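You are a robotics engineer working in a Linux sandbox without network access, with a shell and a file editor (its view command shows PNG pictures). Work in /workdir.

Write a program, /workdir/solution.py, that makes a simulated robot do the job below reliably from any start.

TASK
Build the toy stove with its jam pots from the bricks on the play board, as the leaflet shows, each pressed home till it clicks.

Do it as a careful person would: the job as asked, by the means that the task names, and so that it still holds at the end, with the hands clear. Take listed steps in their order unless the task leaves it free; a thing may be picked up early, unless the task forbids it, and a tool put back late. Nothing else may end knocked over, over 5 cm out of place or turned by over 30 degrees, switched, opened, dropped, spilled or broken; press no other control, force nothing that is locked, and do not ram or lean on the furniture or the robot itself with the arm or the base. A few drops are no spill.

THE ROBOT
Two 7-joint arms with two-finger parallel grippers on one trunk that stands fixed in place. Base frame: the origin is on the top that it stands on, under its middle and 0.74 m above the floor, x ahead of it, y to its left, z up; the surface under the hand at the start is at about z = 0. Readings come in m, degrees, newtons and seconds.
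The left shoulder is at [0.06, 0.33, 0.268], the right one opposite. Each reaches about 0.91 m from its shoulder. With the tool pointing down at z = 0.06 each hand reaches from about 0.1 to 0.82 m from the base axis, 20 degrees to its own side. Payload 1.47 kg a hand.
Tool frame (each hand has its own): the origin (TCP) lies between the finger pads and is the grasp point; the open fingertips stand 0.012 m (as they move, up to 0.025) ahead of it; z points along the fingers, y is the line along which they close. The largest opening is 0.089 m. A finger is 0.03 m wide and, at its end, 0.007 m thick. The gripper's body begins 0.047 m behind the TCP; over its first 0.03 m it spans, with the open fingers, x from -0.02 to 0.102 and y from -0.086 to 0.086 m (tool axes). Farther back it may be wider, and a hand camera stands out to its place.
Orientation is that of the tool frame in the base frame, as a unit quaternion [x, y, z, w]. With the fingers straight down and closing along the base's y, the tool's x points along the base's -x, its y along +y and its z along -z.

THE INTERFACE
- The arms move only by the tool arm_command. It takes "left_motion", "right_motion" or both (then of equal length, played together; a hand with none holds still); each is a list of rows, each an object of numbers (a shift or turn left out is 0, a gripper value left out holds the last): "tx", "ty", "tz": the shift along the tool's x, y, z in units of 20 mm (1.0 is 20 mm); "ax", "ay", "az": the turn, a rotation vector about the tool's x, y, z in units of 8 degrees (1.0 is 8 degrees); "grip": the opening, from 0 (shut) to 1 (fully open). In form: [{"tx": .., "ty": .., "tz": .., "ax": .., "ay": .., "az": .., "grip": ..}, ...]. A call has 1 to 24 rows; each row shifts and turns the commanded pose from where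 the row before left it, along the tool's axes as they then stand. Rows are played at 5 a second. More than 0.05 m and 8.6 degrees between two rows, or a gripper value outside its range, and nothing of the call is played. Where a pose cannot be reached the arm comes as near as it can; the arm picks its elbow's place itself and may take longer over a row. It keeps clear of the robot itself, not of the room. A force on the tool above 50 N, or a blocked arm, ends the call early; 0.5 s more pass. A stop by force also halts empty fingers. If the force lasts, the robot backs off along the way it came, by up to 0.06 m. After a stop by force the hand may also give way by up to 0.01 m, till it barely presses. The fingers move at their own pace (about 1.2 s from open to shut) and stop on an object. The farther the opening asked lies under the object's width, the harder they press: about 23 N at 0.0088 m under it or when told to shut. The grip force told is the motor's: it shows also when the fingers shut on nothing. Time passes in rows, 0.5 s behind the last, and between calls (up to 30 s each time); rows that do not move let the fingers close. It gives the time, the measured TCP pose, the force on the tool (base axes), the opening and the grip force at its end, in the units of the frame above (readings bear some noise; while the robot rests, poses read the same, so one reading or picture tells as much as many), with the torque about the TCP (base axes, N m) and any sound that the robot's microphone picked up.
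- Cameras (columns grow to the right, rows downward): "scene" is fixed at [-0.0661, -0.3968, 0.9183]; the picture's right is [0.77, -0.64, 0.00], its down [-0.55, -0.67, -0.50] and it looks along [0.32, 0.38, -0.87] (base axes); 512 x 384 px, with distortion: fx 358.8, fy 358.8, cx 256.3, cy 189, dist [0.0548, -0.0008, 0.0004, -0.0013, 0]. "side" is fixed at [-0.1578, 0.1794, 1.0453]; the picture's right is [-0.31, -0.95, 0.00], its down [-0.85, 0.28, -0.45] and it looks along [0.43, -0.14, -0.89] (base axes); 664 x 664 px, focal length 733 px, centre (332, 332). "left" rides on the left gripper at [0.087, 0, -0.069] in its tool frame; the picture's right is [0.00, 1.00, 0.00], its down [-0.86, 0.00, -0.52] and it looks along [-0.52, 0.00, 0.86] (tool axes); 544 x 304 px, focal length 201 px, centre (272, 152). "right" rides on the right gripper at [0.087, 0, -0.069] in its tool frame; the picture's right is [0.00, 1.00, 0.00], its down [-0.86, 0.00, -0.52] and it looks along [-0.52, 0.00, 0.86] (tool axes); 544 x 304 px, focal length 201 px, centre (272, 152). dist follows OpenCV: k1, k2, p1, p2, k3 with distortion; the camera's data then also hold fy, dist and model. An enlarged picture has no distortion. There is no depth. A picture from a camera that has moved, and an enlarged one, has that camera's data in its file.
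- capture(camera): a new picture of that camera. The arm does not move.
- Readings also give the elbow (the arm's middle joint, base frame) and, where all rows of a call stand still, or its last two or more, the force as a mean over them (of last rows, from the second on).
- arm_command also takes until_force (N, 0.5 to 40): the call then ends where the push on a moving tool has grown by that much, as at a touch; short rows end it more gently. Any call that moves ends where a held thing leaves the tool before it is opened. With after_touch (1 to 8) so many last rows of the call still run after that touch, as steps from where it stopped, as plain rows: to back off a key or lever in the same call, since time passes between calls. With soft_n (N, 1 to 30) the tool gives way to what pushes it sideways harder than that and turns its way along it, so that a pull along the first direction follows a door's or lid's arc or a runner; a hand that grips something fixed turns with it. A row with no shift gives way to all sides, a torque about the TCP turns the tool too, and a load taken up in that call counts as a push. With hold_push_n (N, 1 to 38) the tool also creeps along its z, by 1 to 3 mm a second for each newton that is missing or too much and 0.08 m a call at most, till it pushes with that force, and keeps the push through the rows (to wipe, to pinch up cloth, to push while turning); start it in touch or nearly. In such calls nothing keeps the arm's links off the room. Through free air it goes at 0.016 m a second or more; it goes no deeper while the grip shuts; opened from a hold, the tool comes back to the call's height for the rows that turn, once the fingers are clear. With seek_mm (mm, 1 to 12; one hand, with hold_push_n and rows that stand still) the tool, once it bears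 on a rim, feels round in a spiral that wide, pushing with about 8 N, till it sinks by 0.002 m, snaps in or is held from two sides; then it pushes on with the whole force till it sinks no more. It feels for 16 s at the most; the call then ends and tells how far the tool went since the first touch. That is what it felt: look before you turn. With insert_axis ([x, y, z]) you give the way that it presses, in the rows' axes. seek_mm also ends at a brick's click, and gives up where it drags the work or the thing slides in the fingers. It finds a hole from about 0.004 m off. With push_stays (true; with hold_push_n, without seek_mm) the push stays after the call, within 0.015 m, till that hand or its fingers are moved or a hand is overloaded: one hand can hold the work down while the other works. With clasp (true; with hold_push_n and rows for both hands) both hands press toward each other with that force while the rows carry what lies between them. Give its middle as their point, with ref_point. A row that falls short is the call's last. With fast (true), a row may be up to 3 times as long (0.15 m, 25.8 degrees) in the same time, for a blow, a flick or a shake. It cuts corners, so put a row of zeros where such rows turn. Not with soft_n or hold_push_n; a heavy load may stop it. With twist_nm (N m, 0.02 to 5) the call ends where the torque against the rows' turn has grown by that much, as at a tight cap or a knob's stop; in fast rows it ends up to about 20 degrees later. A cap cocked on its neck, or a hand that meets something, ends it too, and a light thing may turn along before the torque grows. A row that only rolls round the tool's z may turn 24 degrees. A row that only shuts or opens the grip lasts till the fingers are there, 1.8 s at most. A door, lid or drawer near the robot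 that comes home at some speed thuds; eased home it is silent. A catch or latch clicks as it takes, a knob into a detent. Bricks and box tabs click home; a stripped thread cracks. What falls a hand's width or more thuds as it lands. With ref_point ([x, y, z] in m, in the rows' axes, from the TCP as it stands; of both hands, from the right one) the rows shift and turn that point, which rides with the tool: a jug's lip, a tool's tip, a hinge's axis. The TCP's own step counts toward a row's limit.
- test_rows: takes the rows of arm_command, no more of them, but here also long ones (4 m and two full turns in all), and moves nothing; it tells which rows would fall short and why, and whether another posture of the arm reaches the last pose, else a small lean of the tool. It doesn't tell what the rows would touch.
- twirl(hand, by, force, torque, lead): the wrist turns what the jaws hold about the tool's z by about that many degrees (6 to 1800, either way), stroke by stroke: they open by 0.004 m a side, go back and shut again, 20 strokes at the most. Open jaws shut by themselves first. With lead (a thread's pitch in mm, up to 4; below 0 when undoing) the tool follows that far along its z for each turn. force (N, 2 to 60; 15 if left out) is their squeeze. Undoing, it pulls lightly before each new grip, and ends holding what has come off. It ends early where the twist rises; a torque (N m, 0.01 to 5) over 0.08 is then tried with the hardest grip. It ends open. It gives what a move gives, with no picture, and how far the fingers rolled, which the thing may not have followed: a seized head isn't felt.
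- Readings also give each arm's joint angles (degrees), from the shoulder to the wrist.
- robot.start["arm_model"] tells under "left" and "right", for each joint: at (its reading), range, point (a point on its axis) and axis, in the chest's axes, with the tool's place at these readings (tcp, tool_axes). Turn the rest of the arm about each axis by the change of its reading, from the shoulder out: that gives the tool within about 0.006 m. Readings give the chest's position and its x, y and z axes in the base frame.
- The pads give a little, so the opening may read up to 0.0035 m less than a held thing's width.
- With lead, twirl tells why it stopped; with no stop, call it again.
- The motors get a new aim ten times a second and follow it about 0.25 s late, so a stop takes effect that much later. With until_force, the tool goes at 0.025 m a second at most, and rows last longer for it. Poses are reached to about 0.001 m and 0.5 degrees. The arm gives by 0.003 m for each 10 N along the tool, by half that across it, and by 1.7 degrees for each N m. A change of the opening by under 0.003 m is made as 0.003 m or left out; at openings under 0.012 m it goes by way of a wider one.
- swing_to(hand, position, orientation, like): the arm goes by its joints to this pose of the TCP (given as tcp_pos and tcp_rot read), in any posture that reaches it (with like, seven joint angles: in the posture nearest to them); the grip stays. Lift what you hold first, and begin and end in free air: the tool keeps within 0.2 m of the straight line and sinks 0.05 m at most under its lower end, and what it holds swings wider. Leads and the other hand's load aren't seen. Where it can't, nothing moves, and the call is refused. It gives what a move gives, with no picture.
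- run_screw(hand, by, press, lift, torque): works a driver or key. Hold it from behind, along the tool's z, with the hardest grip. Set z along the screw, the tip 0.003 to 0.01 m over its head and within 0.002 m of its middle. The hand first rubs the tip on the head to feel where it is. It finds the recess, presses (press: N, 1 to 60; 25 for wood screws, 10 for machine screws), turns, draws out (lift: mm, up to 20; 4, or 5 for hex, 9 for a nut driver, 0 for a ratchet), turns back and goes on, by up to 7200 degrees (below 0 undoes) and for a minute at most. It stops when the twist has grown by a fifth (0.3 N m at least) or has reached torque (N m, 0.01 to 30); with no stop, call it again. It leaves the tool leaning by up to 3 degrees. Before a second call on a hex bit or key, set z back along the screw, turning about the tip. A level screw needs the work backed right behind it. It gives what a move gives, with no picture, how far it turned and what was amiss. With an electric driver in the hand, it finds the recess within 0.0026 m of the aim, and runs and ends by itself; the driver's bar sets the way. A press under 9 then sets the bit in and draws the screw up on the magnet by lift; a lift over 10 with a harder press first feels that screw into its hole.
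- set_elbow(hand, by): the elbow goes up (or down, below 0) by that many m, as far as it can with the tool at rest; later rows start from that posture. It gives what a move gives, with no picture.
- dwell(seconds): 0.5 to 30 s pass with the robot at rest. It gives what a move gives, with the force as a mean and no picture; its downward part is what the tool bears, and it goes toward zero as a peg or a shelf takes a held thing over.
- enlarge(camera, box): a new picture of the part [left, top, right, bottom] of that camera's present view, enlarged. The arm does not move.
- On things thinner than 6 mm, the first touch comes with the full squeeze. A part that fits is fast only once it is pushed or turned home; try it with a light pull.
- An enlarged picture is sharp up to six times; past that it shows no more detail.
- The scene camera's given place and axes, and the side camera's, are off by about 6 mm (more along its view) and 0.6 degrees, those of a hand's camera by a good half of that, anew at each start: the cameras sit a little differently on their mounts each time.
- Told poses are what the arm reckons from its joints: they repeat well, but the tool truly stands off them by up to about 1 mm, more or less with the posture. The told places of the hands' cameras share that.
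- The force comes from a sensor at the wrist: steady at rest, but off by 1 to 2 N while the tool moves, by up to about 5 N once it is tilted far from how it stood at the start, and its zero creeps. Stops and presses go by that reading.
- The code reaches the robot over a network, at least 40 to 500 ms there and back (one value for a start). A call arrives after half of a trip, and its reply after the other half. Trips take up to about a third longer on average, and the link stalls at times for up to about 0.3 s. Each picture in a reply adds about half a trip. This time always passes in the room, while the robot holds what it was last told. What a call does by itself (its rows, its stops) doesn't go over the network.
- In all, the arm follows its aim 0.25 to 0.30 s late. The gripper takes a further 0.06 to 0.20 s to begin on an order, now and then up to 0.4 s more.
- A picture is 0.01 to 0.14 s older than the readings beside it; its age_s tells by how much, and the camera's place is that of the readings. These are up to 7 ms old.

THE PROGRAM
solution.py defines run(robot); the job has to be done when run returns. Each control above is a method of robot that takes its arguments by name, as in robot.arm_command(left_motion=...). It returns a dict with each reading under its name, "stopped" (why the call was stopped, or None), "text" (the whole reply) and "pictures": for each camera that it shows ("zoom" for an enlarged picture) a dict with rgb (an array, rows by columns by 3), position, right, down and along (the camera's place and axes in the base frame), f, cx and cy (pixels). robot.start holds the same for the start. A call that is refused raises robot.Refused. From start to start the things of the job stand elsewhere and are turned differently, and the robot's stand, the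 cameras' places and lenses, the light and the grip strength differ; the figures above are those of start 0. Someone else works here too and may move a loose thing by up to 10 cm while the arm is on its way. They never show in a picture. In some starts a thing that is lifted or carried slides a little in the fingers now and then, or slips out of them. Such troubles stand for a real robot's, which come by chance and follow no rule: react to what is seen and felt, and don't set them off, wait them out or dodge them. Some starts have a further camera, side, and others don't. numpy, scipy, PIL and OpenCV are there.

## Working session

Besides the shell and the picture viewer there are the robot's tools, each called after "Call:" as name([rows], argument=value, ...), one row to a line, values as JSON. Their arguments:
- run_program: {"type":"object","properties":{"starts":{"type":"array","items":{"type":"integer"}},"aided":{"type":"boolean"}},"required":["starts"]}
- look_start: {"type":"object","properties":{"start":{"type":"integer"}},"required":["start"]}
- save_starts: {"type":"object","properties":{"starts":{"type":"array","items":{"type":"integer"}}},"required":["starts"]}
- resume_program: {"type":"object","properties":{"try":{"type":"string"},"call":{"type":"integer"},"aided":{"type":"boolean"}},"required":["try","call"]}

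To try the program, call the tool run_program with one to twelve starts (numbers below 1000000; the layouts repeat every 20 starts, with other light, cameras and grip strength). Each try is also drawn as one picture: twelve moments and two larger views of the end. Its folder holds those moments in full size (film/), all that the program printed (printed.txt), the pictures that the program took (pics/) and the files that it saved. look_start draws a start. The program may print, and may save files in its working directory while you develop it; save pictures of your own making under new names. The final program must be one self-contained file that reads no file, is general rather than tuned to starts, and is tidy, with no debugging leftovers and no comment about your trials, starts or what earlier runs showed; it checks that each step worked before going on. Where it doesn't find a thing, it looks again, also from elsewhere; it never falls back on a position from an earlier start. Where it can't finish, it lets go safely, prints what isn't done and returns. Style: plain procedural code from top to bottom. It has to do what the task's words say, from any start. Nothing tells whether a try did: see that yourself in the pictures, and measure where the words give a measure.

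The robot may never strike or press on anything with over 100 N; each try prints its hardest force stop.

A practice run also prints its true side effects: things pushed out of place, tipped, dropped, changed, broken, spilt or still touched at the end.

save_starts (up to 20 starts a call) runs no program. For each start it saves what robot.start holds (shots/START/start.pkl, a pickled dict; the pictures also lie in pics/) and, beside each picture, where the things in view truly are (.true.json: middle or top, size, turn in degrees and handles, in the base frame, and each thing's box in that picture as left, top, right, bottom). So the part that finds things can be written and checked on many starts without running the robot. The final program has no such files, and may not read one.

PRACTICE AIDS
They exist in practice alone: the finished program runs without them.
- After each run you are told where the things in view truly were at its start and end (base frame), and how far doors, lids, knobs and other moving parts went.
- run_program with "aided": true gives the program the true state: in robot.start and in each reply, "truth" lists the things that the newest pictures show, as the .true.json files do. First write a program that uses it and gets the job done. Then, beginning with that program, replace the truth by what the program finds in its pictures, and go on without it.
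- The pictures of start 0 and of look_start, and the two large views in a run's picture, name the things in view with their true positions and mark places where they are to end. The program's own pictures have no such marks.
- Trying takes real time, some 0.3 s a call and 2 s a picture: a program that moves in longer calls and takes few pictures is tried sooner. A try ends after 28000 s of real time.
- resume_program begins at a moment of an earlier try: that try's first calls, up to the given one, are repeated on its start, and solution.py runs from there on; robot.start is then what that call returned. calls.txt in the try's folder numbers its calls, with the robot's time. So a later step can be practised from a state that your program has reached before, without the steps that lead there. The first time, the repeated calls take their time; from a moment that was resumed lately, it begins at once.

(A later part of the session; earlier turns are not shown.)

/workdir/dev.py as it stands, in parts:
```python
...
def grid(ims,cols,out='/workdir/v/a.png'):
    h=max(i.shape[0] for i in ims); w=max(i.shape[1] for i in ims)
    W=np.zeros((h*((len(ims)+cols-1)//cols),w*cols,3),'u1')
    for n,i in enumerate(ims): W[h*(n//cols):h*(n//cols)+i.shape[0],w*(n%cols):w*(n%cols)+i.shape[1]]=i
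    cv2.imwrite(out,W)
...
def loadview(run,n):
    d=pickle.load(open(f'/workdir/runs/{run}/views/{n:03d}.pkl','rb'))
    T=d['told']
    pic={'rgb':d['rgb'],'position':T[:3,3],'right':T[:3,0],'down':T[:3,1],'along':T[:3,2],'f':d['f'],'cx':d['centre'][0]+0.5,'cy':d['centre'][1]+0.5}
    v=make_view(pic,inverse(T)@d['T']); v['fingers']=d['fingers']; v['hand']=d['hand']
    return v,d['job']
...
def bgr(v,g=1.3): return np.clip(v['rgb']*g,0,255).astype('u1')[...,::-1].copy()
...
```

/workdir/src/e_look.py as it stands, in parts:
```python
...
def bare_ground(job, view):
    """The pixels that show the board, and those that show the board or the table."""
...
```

View /workdir/v/a.png

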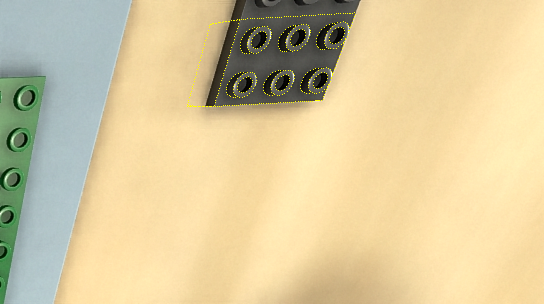

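```bash
cd /workdir && grep -h "identify" runs/009_*/log.txt | awk '{print}' | grep -v "^[^|]*| [^|]* m0\.[6-9]" | cut -c1-170; grep -c "zoom 1.0" runs/009_*/log.txt; grep "zoom 1.0" runs/009_start8/log.txt runs/009_start11/log.txt; ls runs/009_*/job.pkl
```

```text
  42.0   identify [546. 397.  14.] | 1x6 brick m0.31 q0.59 h0.01 t174 | 3x3 plate m-0.06 q0.31 h0.01 t169 | round plate m-0.14 q0.42 h0.02 t168
  60.6   identify [551. 383.  14.] | 1x6 brick m0.31 q0.60 h0.00 t87 | 3x3 plate m0.25 q0.56 h0.03 t163 | 1x6 brick m0.01 q0.35 h0.00 t4
  99.6   identify [520.  46.  14.] | 1x6 brick m0.45 q0.81 h0.00 t177 | 1x6 brick m0.10 q0.45 h0.00 t4 | 1x6 brick m0.09 q0.45 h0.00 t11
  99.6   identify [511. 229.  14.] | 1x6 brick m0.26 q0.60 h0.00 t172 | 2x3 brick m0.02 q0.43 h0.00 t174 | 3x3 plate m0.01 q0.43 h0.00 t166
  44.0   identify [583. 453.  14.] | 1x6 brick m0.05 q0.42 h0.00 t175 | 1x6 brick m-0.12 q0.27 h0.01 t4 | round plate m-0.12 q0.38 h0.11 t10
  59.0   identify [593. 445.  14.] | 1x6 brick m0.23 q0.55 h0.00 t86 | 1x6 brick m0.07 q0.38 h0.00 t4 | 1x6 brick m0.06 q0.37 h0.00 t8
  70.8   identify [224. 946.  14.] | 1x6 brick m0.20 q0.52 h0.00 t176 | 2x3 brick m-0.06 q0.35 h0.00 t176 | 1x6 brick m-0.09 q0.24 h0.04 t7
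  70.8   identify [ 58. 941.  14.] | 3x3 plate m0.31 q0.56 h0.00 t170 | 1x6 brick m0.15 q0.47 h0.00 t178 | 2x3 brick m0.07 q0.40 h0.00 t180
 109.0   identify [567.  95.  14.] | 1x6 brick m0.09 q0.45 h0.00 t18 | 1x6 brick m0.09 q0.69 h0.00 t176 | 1x6 brick m0.05 q0.42 h0.00 t9
  36.9   identify [578.  60.  14.] | 1x6 brick m0.08 q0.37 h0.02 t176 | 3x3 plate m0.05 q0.52 h0.05 t162 | round plate m-0.03 q0.27 h0.00 t168
  52.9   identify [599.  54.  14.] | 3x3 plate m0.14 q0.45 h0.03 t164 | round plate m-0.01 q0.27 h0.00 t177 | 2x3 brick m-0.02 q0.33 h0.00 t88
 102.4   identify [ 568. -301.   14.] | 1x6 brick m0.31 q0.67 h0.00 t170 | 1x6 brick m0.09 q0.45 h0.00 t11 | 1x6 brick m-0.02 q0.35 h0.00 t19
 102.4   identify [557. -99.  14.] | 1x6 brick m0.47 q0.81 h0.00 t171 | 2x3 brick m0.08 q0.49 h0.00 t171 | 3x3 plate m-0.08 q0.35 h0.00 t163
  31.7   identify [576. 172.  14.] | 1x6 brick m0.20 q0.53 h0.03 t178 | 1x6 brick m-0.20 q0.35 h0.00 t9 | 1x6 brick m-0.20 q0.31 h0.00 t1
  31.7   identify [516. 111.  14.] | 1x2 brick m0.54 q0.65 h0.00 t86 | round plate m0.25 q0.36 h0.00 t166 | 1x2 brick m0.20 q0.34 h0.00 t6
  86.5   identify [ 573. -196.   14.] | 1x6 brick m0.35 q0.72 h0.00 t174 | 1x6 brick m0.08 q0.44 h0.00 t9 | 1x6 brick m0.07 q0.44 h0.00 t9
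  86.5   identify [545.  -3.  14.] | 1x6 brick m0.20 q0.55 h0.00 t165 | 2x3 brick m-0.13 q0.26 h0.00 t172 | small round brick m-0.19 q0.28 h0.00 t3
runs/009_start11/log.txt:7
runs/009_start13/log.txt:7
runs/009_start18/log.txt:6
runs/009_start8/log.txt:7
runs/009_start8/log.txt:   8.8     picture 1 left zoom 1.0
runs/009_start8/log.txt:  31.7     picture 7 left zoom 1.0
runs/009_start8/log.txt:  51.1     picture 16 left zoom 1.0
runs/009_start8/log.txt:  56.2     picture 19 left zoom 1.0
runs/009_start8/log.txt:  63.4     picture 20 right zoom 1.0
runs/009_start8/log.txt:  86.5     picture 26 right zoom 1.0
runs/009_start8/log.txt: 103.1     picture 33 right zoom 1.0
runs/009_start11/log.txt:  17.4     picture 1 left zoom 1.0
runs/009_start11/log.txt:  42.0     picture 7 left zoom 1.0
runs/009_start11/log.txt:  60.6     picture 18 left zoom 1.0
runs/009_start11/log.txt:  70.1     picture 22 left zoom 1.0
runs/009_start11/log.txt:  78.1     picture 23 right zoom 1.0
runs/009_start11/log.txt:  99.6     picture 29 right zoom 1.0
runs/009_start11/log.txt: 113.9     picture 35 right zoom 1.0ls: cannot access 'runs/009_*/job.pkl': No such file or directory
```

```bash
cd /workdir && python3 - <<'E'
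from dev import *
ims=[]
for run,ns in (('009_start8',(7,16,26,33)),('009_start11',(7,18,29,35))):
  for n in ns:
    v,j=loadview(run,n)
    ob,bare=bare_ground(j,v)
    im=bgr(v,1.1); im2=im.copy(); im2[bare]=(im2[bare]*0.4+np.array([0,120,0])).astype('u1'); im2[ob&bare]=(im[ob&bare]*0.4+np.array([140,0,0])).astype('u1')
    ims+=[im2]
grid(ims,3)
E
```

```text
(no output)
```

View /workdir/v/a.png

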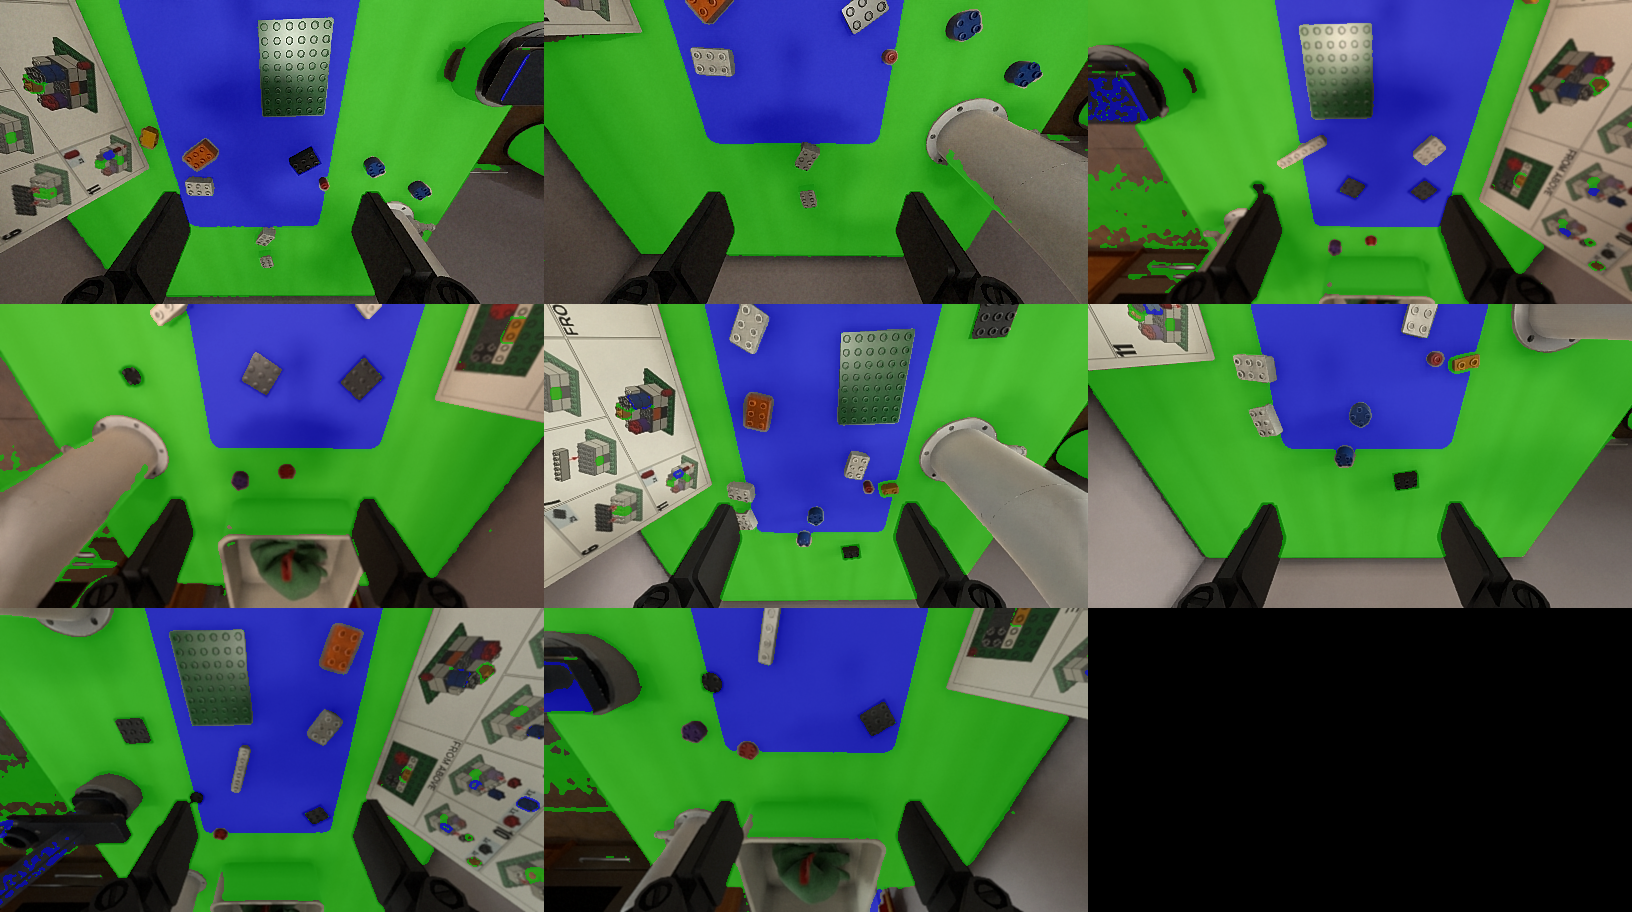

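```bash
cd /workdir && python3 - <<'E'
import json,numpy as np,cv2
TR=json.load(open('truth.json'))
im=np.full((900,1600,3),255,'u1')
def P(x,y,ox): return int(ox+400-y*500),int(700-x*700*0.714)
for s,L in TR.items():
    c=np.array(L[0]['centre'])
    for t in L[1:]:
        p=np.array(t['centre']); r=p-c
        cv2.putText(im,s,P(r[0]+0.3,r[1],0),0,0.3,(0,0,0))
        cv2.putText(im,s,P(p[0],p[1],800),0,0.3,(0,0,0))
        if (r[0]>0.22 and abs(r[1])<0.3) or r[1]<-0.4 or r[1]>0.58 or p[0]<0.03: print(s,t['name'][:22],np.round(p[:2],2),'rel',np.round(r[:2],3),t['tilt'])
cv2.rectangle(im,P(0.24,0.32,0),P(0.54,-0.36,0),(255,0,0)); cv2.rectangle(im,P(0.55,0.21,0),P(0.585,-0.21,0),(0,0,255)); cv2.line(im,P(0,0.68,0),P(0.8,0.68,0),(0,0,255)); cv2.rectangle(im,P(0.23,-0.45,0),P(0.54,-0.7,0),(0,0,255))
for y in (0.33,-0.33,0): cv2.circle(im,P(0.06 if y else 0,y,800),30,(0,0,255))
cv2.imwrite('v/a.png',im[250:800])
E
```

```text
1 white two-by-three bri [0.58 0.35] rel [0.298 0.288] 0
2 white two-by-three bri [0.51 0.23] rel [0.236 0.167] 8
4 white two-by-three bri [0.5  0.23] rel [0.227 0.172] 11
5 purple round brick [ 0.2  -0.41] rel [-0.083 -0.417] 0
5 blue round brick [0.51 0.29] rel [0.236 0.278] 13
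7 orange two-by-three br [0.51 0.36] rel [0.234 0.098] 9
8 purple round brick [ 0.25 -0.39] rel [-0.03  -0.403] 0
8 blue round brick [0.02 0.23] rel [-0.259  0.222] 0
8 yellow one-by-two bric [0.52 0.11] rel [0.24  0.103] 90
11 white two-by-three bri [0.46 0.49] rel [0.235 0.281] 11
11 white two-by-three bri [0.46 0.41] rel [0.23  0.203] 12
12 black two-by-three bri [0.5  0.18] rel [0.227 0.121] 20
12 orange two-by-three br [ 0.35 -0.34] rel [ 0.075 -0.403] 0
12 white two-by-three bri [0.6  0.33] rel [0.32  0.274] 0
13 white two-by-three bri [0.52 0.44] rel [0.243 0.186] 12
13 black round plate [ 0.23 -0.15] rel [-0.044 -0.411] 0
14 black two-by-three bri [0.47 0.12] rel [0.238 0.013] 9
14 orange two-by-three br [0.47 0.02] rel [ 0.239 -0.086] 9
14 blue round brick [-0.    0.46] rel [-0.229  0.353] 0
15 white two-by-three bri [0.51 0.16] rel [0.231 0.006] 12
16 blue round brick [0.63 0.3 ] rel [0.348 0.242] 0
17 orange two-by-three br [ 0.5  -0.04] rel [ 0.221 -0.097] 0
17 white two-by-three bri [0.55 0.28] rel [0.272 0.225] 0
19 white two-by-three bri [0.51 0.14] rel [0.233 0.226] 13
19 dark grey three-by-thr [ 0.51 -0.19] rel [ 0.228 -0.103] 10
19 yellow one-by-two bric [0.59 0.16] rel [0.311 0.25 ] 0
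```

View /workdir/v/a.png

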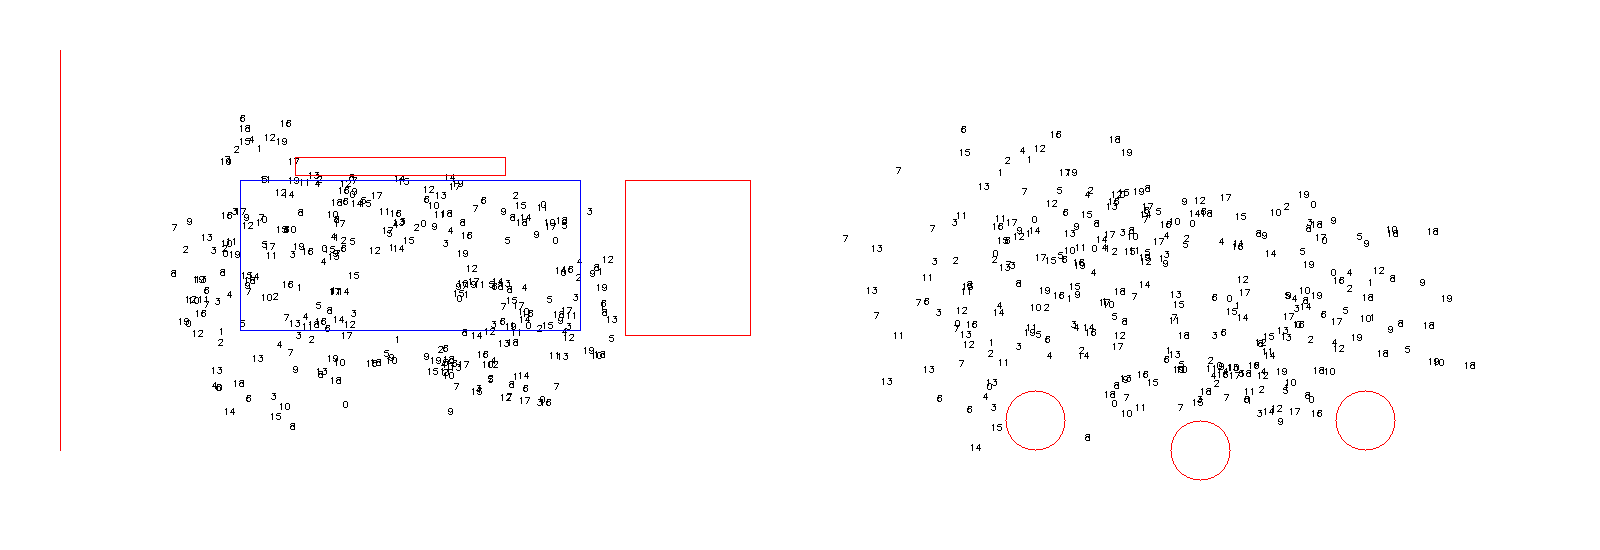

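```bash
cd /workdir && cat exp/base.py | head -60; sed -n 1,200p exp/e3.py | cut -c1-220; tail -60 runs/006_start1/printed.txt | cut -c1-260
```

```text
import numpy as np, time, pickle, os
from scipy.spatial.transform import Rotation as Rot
D=Rot.from_quat([0,1,0,0])
S={}
def down(psi,pitch=0):
    return Rot.from_euler('z',psi,degrees=True)*D*Rot.from_euler('y',pitch,degrees=True)
def pose(h):
    r=S['r']
    return np.array(r[h+'_tcp_pos']),Rot.from_quat(r[h+'_tcp_rot'])
def rows_to(p,R,p1,R1,step=0.04,astep=8):
    rv=(R.inv()*R1).as_rotvec(degrees=True)
    n=int(max(1,np.ceil(np.linalg.norm(p1-p)/step),np.ceil(np.linalg.norm(rv)/astep)))
    rows=[]
    for i in range(n):
        Ri=R*Rot.from_rotvec(rv*i/n,degrees=True)
        d=Ri.inv().apply((p1-p)/n)/0.02
        a=rv/n/8
        rows.append(dict(tx=d[0],ty=d[1],tz=d[2],ax=a[0],ay=a[1],az=a[2]))
    return [{k:float(v) for k,v in r.items()} for r in rows]
def show(h,tag=''):
    r=S['r']
    std=('t:','left_','right_','chest')
    extra=[l for l in r['text'].split('\n') if not l.startswith(std) and 'joints allow' not in l]
    print(tag,r['t'],r['stopped'],r[h+'_tcp_pos'],r[h+'_tcp_rot'],'F',r[h+'_contact_force'],'T',r[h+'_torque'],'w',r[h+'_gripper_width'],r[h+'_grasp_force'],r[h+'_joint angles'],extra)
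def cmd(h,rows,tag='',**kw):
    S['r']=S['robot'].arm_command(**{h+'_motion':rows},**kw)
    if tag is not None: show(h,tag)
def go(h,p1,R1,grip=None,step=0.04,tag='go',**kw):
    p,R=pose(h)
    rows=rows_to(p,R,np.array(p1,float),R1,step)
    if grip is not None: rows[0]['grip']=grip
    for i in range(0,len(rows),24):
        cmd(h,rows[i:i+24],tag,**kw)
def dwell(h,s=0.5,tag='dwell'):
    S['r']=S['robot'].dwell(seconds=s)
    if tag is not None: show(h,tag)
def cam(h):
    p,R=pose(h)
    M=R.as_matrix()
    a=np.radians(31.1)
    return p+M@[0.087,0,-0.069],np.array([M@[0,1,0],M@[-np.cos(a),0,-np.sin(a)],M@[-np.sin(a),0,np.cos(a)]])
def zoom(h,P,z):
    c,A=cam(h)
    q=A@(np.array(P)-c)
    u,v=272+200.9*q[0]/q[2],152+200.9*q[1]/q[2]
    w,hh=272/z,152/z
    u=np.clip(u,w,544-w); v=np.clip(v,hh,304-hh)
    return S['robot'].enlarge(camera=h,box=[float(u-w),float(v-hh),float(u+w),float(v+hh)])
def tip(w):
    s=(0.035465-(0.0889-w)/2)/0.055
    return 0.012+0.055*np.sqrt(1-s*s)-0.04204
def truth(name,r=None):
    r=r or S['robot'].start
    return [t for t in r['truth'] if t['name']==name]
def TT(h):
    p,R=pose_(h); T=np.eye(4); T[:3,:3]=R.as_matrix(); T[:3,3]=p; return T
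def gotoT(h,T,**kw):
    go(h,T[:3,3],Rot.from_matrix(T[:3,:3]),**kw)
def fingers(T,w):
    return [(T@pose((0,s*(w/2+0.006),tip(w)-0.04)),np.array([0.016,0.007,0.041]),False) for s in (-1,1)]
def run(robot):
    S['robot']=robot; S['r']=robot.start
    X=pose(np.array([-1.864,1.362,-0.182])*1e-3,np.radians([-0.372,-0.181,0.22]))
    h='left'
    go('right',[0.3,-0.4,0.25],D,tag=None)
    b=truth('black two-by-three brick')[0]; pl=truth('green base plate')[0]
    c=np.array(b['centre']); psi=(b['yaw']-90+20)%180-20
    R=down(psi)
    go(h,[c[0],c[1],0.09],R,grip=0.75,tag=None)
    zt=b['foot_top_z'][0]+0.007+tip(0.048)
    go(h,[c[0],c[1],zt],R,step=0.02,tag=None)
    cmd(h,[{'grip':0.0}],'close')
    H=inverse(TT(h))@pose((c[0],c[1],0.006))@spin('z',b['yaw'])
    go(h,[c[0],c[1],0.1],R,tag=None)
    P=pose((pl['centre'][0],pl['centre'][1],0.006))@spin('z',pl['yaw'])
    seat=pose((0,-0.008,FLAT))@spin('z',90)
    if abs(wrap(heading((P@seat@inverse(H))[:3,0])+90))>90: seat=seat@spin('z',180)
    gotoT(h,pose((0,0,0.06))@P@seat@inverse(H),tag=None)
    gotoT(h,pose((0,0,0.008))@P@seat@inverse(H)); dwell(h)
    def measure():
        nonlocal H,P
        T=TT(h)
        v1=make_view(zoom(h,(T@H)[:3,3]+(0,0,0.015),3.5)['pictures']['zoom'],X)
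        v2=make_view(zoom(h,P[:3,3],1.7)['pictures']['zoom'],X)
        parts=[('2x3 brick',np.eye(4))]; bl=fingers(T,0.0476)
        B=T@H
        s,B=slide_search(v1,visible_edges(parts,B,v1['T'][:3,3],bl,0.001),B,0.003)
        B,q=refine([v1],parts,B,bl)
        H=inverse(T)@B
        bl=bl+solids_of('2x3 brick',B); parts=[('base plate',np.eye(4))]
        s2,P=slide_search(v2,visible_edges(parts,P,v2['T'][:3,3],bl,0.002),P,0.005)
        P,q2=refine([v2],parts,P,bl)
        print('H',fmt(H),q,'P',fmt(P),q2,'rel',fmt(inverse(P@seat)@B))
    measure()
    def rel(): return fmt(inverse(P@seat)@TT(h)@H)
    for i in range(5):
        gotoT(h,pose((0,0,0.007))@P@seat@inverse(H),tag=None); print('servo',rel())
    for k in ('tx','ty'):
      for sg in (1,-1):
        for i in range(5):
            cmd(h,[{k:0.01*sg}],None); print(k,sg,rel(),S['r']['left_joint angles'])
    for i in range(2):
        gotoT(h,pose((0,0,0.007))@P@seat@inverse(H),tag=None); print('servo',rel())
    measure()
    for off in ((0,0),(0.6,0),(1.2,0),(0,0.6),(0,1.2),(-0.6,0),(-1.2,0),(0,-0.6),(0,-1.2),(0,0)):
        for i in range(2): gotoT(h,P@seat@pose((off[0]*1e-3,off[1]*1e-3,0.006))@inverse(H),tag=None)
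        print(off,'before',rel())
        cmd(h,[{'tz':0.04}]*8,None,until_force=3); print('   touch',rel(),S['r']['left_contact_force'],S['r']['stopped'] is not None, 'click' in S['r']['text'])
        if off==(0,0) and S['r']['t']>0 and S.get('second'): break
        S['second']=True
        cmd(h,[{'tz':-0.15}],None)
    for i in range(14):
        cmd(h,[{'tz':0.05},{},{}],'press'); print('      ',rel())
        if 'click' in S['r']['text']: break
    measure()
tx 1 [-0.41  0.47  6.85] rv [-0.19  0.01 -0.21] [38.2, -2.5, 14.4, 154.7, 1.1, 27.7, -36.7]
tx 1 [-0.41  0.47  6.85] rv [-0.19  0.01 -0.21] [38.2, -2.5, 14.4, 154.7, 1.1, 27.7, -36.7]
tx 1 [-0.68  1.58  6.96] rv [-0.19  0.01 -0.21] [38.2, -2.3, 14.4, 154.5, 1.0, 27.7, -36.6]
tx -1 [-0.68  1.48  6.96] rv [-0.19  0.01 -0.21] [38.2, -2.4, 14.4, 154.5, 1.0, 27.7, -36.6]
tx -1 [-0.68  1.48  6.96] rv [-0.19  0.01 -0.21] [38.2, -2.4, 14.4, 154.5, 1.0, 27.7, -36.6]
tx -1 [-0.42  0.37  6.85] rv [-0.19  0.01 -0.21] [38.2, -2.5, 14.4, 154.7, 1.1, 27.7, -36.7]
tx -1 [-0.32  0.37  6.75] rv [-0.19  0.01 -0.21] [38.2, -2.5, 14.4, 154.7, 1.0, 27.7, -36.7]
tx -1 [-0.42  0.37  6.75] rv [-0.19  0.01 -0.21] [38.2, -2.5, 14.4, 154.7, 1.0, 27.7, -36.7]
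ty 1 [-0.42  0.37  6.75] rv [-0.19  0.01 -0.21] [38.2, -2.5, 14.4, 154.7, 1.0, 27.7, -36.7]
ty 1 [-0.42  0.37  6.75] rv [-0.19  0.01 -0.21] [38.2, -2.5, 14.4, 154.7, 1.0, 27.7, -36.7]
ty 1 [-0.32  0.37  6.75] rv [-0.19  0.01 -0.21] [38.2, -2.5, 14.4, 154.7, 1.0, 27.7, -36.7]
ty 1 [-0.32  0.37  6.75] rv [-0.19  0.01 -0.21] [38.2, -2.5, 14.4, 154.7, 1.0, 27.7, -36.7]
ty 1 [0.7  0.74 6.76] rv [-0.19  0.01 -0.21] [38.3, -2.5, 14.5, 154.8, 1.1, 27.6, -36.6]
ty -1 [0.69 0.64 6.76] rv [-0.19  0.01 -0.21] [38.2, -2.5, 14.5, 154.8, 1.1, 27.6, -36.6]
ty -1 [0.69 0.64 6.76] rv [-0.19  0.01 -0.21] [38.2, -2.5, 14.5, 154.8, 1.1, 27.6, -36.6]
ty -1 [-0.41  0.47  6.55] rv [-0.19  0.01 -0.21] [38.2, -2.5, 14.4, 154.7, 1.0, 27.6, -36.7]
ty -1 [-0.31  0.47  6.55] rv [-0.19  0.01 -0.21] [38.2, -2.5, 14.4, 154.7, 1.0, 27.6, -36.7]
ty -1 [-0.31  0.47  6.55] rv [-0.19  0.01 -0.21] [38.2, -2.5, 14.4, 154.7, 1.0, 27.6, -36.7]
servo [ 0.26 -0.35  7.65] rv [-0.19  0.01 -0.21]
servo [-0.16  0.07  6.25] rv [0.22 0.08 0.44]
H [-1.16 -0.02 29.87] rv [179.53   0.13  90.13] 0.8453678228562417 P [278.2   59.43   6.02] rv [  0.08   0.13 -88.35] 0.7615618499586031 rel [-0.21  0.02  6.31] rv [0.07 0.02 0.48]
(0, 0) before [-0.16 -0.02  6.21] rv [-0.01  0.11 -0.  ]
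   touch [-0.01  0.07  3.31] rv [ 0.14 -0.38 -0.01] [0.0, -0.1, -0.6] True False
(0.6, 0) before [ 0.4  -0.81  5.82] rv [-0.34 -0.05 -0.16]
   touch [ 0.25 -0.64  3.32] rv [-0.42 -0.13 -0.09] [0.5, 0.2, -0.1] True False
(1.2, 0) before [0.99 0.09 5.71] rv [0.07 0.02 0.48]
   touch [ 1.19 -0.21  3.31] rv [0.07 0.02 0.48] [0.4, 0.0, 0.0] True False
(0, 0.6) before [0.19 0.51 5.91] rv [ 0.07  0.03 -0.09]
   touch [0.1  0.62 3.31] rv [ 0.07  0.03 -0.09] [0.0, -0.1, 0.1] True False
(0, 1.2) before [-0.41  1.48  6.02] rv [-0.01  0.11  0.32]
   touch [-0.16  1.63  2.31] rv [0.07 0.02 0.48] [0.0, -0.1, -0.1] True False
(-0.6, 0) before [-0.57 -0.31  5.81] rv [-0.01  0.11 -0.16]
   touch [-0.82 -0.05  2.21] rv [ 0.07  0.03 -0.16] [0.2, 0.1, -0.2] True False
(-1.2, 0) before [-0.62  0.03  5.91] rv [ 0.07  0.03 -0.16]
   touch [-0.62 -0.06  2.31] rv [ 0.07  0.03 -0.16] [0.2, 0.2, 0.0] True False
(0, -0.6) before [0.8  0.12 5.81] rv [ 0.31 -0.39  0.32]
   touch [1.2  0.12 2.31] rv [ 0.31 -0.39  0.32] [0.0, -0.1, -0.3] True False
(0, -1.2) before [ 0.15 -0.99  5.71] rv [ 0.07  0.03 -0.16]
   touch [ 0.26 -0.89  2.31] rv [ 0.07  0.03 -0.09] [0.3, -0.1, 0.0] True False
(0, 0) before [-0.17 -0.14  5.91] rv [ 0.15  0.11 -0.16]
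   touch [ 0.54 -0.05  2.21] rv [ 0.15  0.11 -0.16] [-0.2, 0.0, 0.0] True False
press 91.6 None [0.2695, 0.0583, 0.0445] [0.717, -0.697, 0.004, 0.001] F [-0.8, 1.0, 2.5] T [0.0, 0.07, -0.01] w 0.0476 27.8 [37.8, -2.0, 14.8, 155.4, 1.2, 26.0, -36.9] []
       [ 0.58 -0.09  2.21] rv [ 0.07  0.03 -0.16]
press 92.9 None [0.2695, 0.0582, 0.0445] [0.717, -0.697, 0.004, 0.001] F [-1.6, 1.8, 5.4] T [0.05, 0.07, 0.02] w 0.0476 27.4 [37.8, -2.0, 14.8, 155.4, 1.2, 26.0, -36.8] []
       [0.58 0.01 2.21] rv [ 0.07  0.03 -0.16]
press 94.2 None [0.2696, 0.0582, 0.0444] [0.717, -0.697, 0.004, 0.001] F [-2.2, 2.8, 7.8] T [0.07, 0.07, 0.0] w 0.0476 27.9 [37.8, -1.9, 14.8, 155.4, 1.2, 26.0, -36.8] []
       [0.48 0.01 2.11] rv [ 0.07  0.03 -0.16]
press 95.5 None [0.2696, 0.0581, 0.0442] [0.717, -0.697, 0.004, 0.001] F [-3.0, 3.7, 10.2] T [0.09, 0.09, -0.02] w 0.0476 27.0 [37.8, -1.8, 14.8, 155.3, 1.1, 26.0, -36.8] []
       [0.48 0.11 1.91] rv [ 0.07  0.03 -0.16]
press 96.8 None [0.2697, 0.058, 0.044] [0.718, -0.696, 0.003, 0.0] F [-3.8, 4.4, 13.1] T [0.15, 0.12, 0.02] w 0.0476 27.6 [37.8, -1.8, 14.8, 155.3, 1.1, 26.0, -36.7] []
       [0.39 0.13 1.71] rv [-0.09  0.03 -0.  ]
press 98.2 None [0.2698, 0.0579, 0.044] [0.718, -0.696, 0.003, 0.0] F [-3.5, 4.3, 12.9] T [0.13, 0.08, -0.01] w 0.0476 27.3 [37.8, -1.8, 14.8, 155.3, 1.1, 26.0, -36.7] []
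       [0.29 0.23 1.71] rv [-0.09  0.03 -0.  ]
press 99.5 None [0.2697, 0.0578, 0.0429] [0.718, -0.696, 0.002, 0.0] F [-4.2, 4.3, 13.5] T [0.16, 0.09, 0.04] w 0.0476 27.6 [37.7, -1.4, 14.8, 155.1, 0.7, 26.0, -36.4] []
       [0.44 0.29 0.62] rv [-0.18 -0.05 -0.  ]
press 100.8 None [0.2697, 0.0576, 0.0415] [0.717, -0.697, 0.002, 0.0] F [-4.0, 4.3, 12.7] T [0.13, 0.1, 0.04] w 0.0476 27.5 [37.7, -1.1, 14.8, 155.1, 0.6, 25.7, -36.3] []
       [ 0.44  0.49 -0.78] rv [-0.18 -0.05 -0.17]
press 102.1 None [0.2698, 0.0575, 0.0411] [0.717, -0.697, 0.002, 0.0] F [-4.5, 5.1, 14.9] T [0.12, 0.16, 0.05] w 0.0476 27.3 [37.7, -1.0, 14.8, 155.1, 0.6, 25.6, -36.4] ['heard: click']
       [ 0.35  0.6  -1.18] rv [-0.18 -0.05 -0.17]
H [-1.11  0.01 28.67] rv [179.56   0.14  90.05] 0.8362311430254383 P [277.77  58.63   6.07] rv [  0.06   0.15 -88.36] 0.7432458099474447 rel [-0.08 -0.14 -0.04] rv [-0.12 -0.04 -0.07]
```

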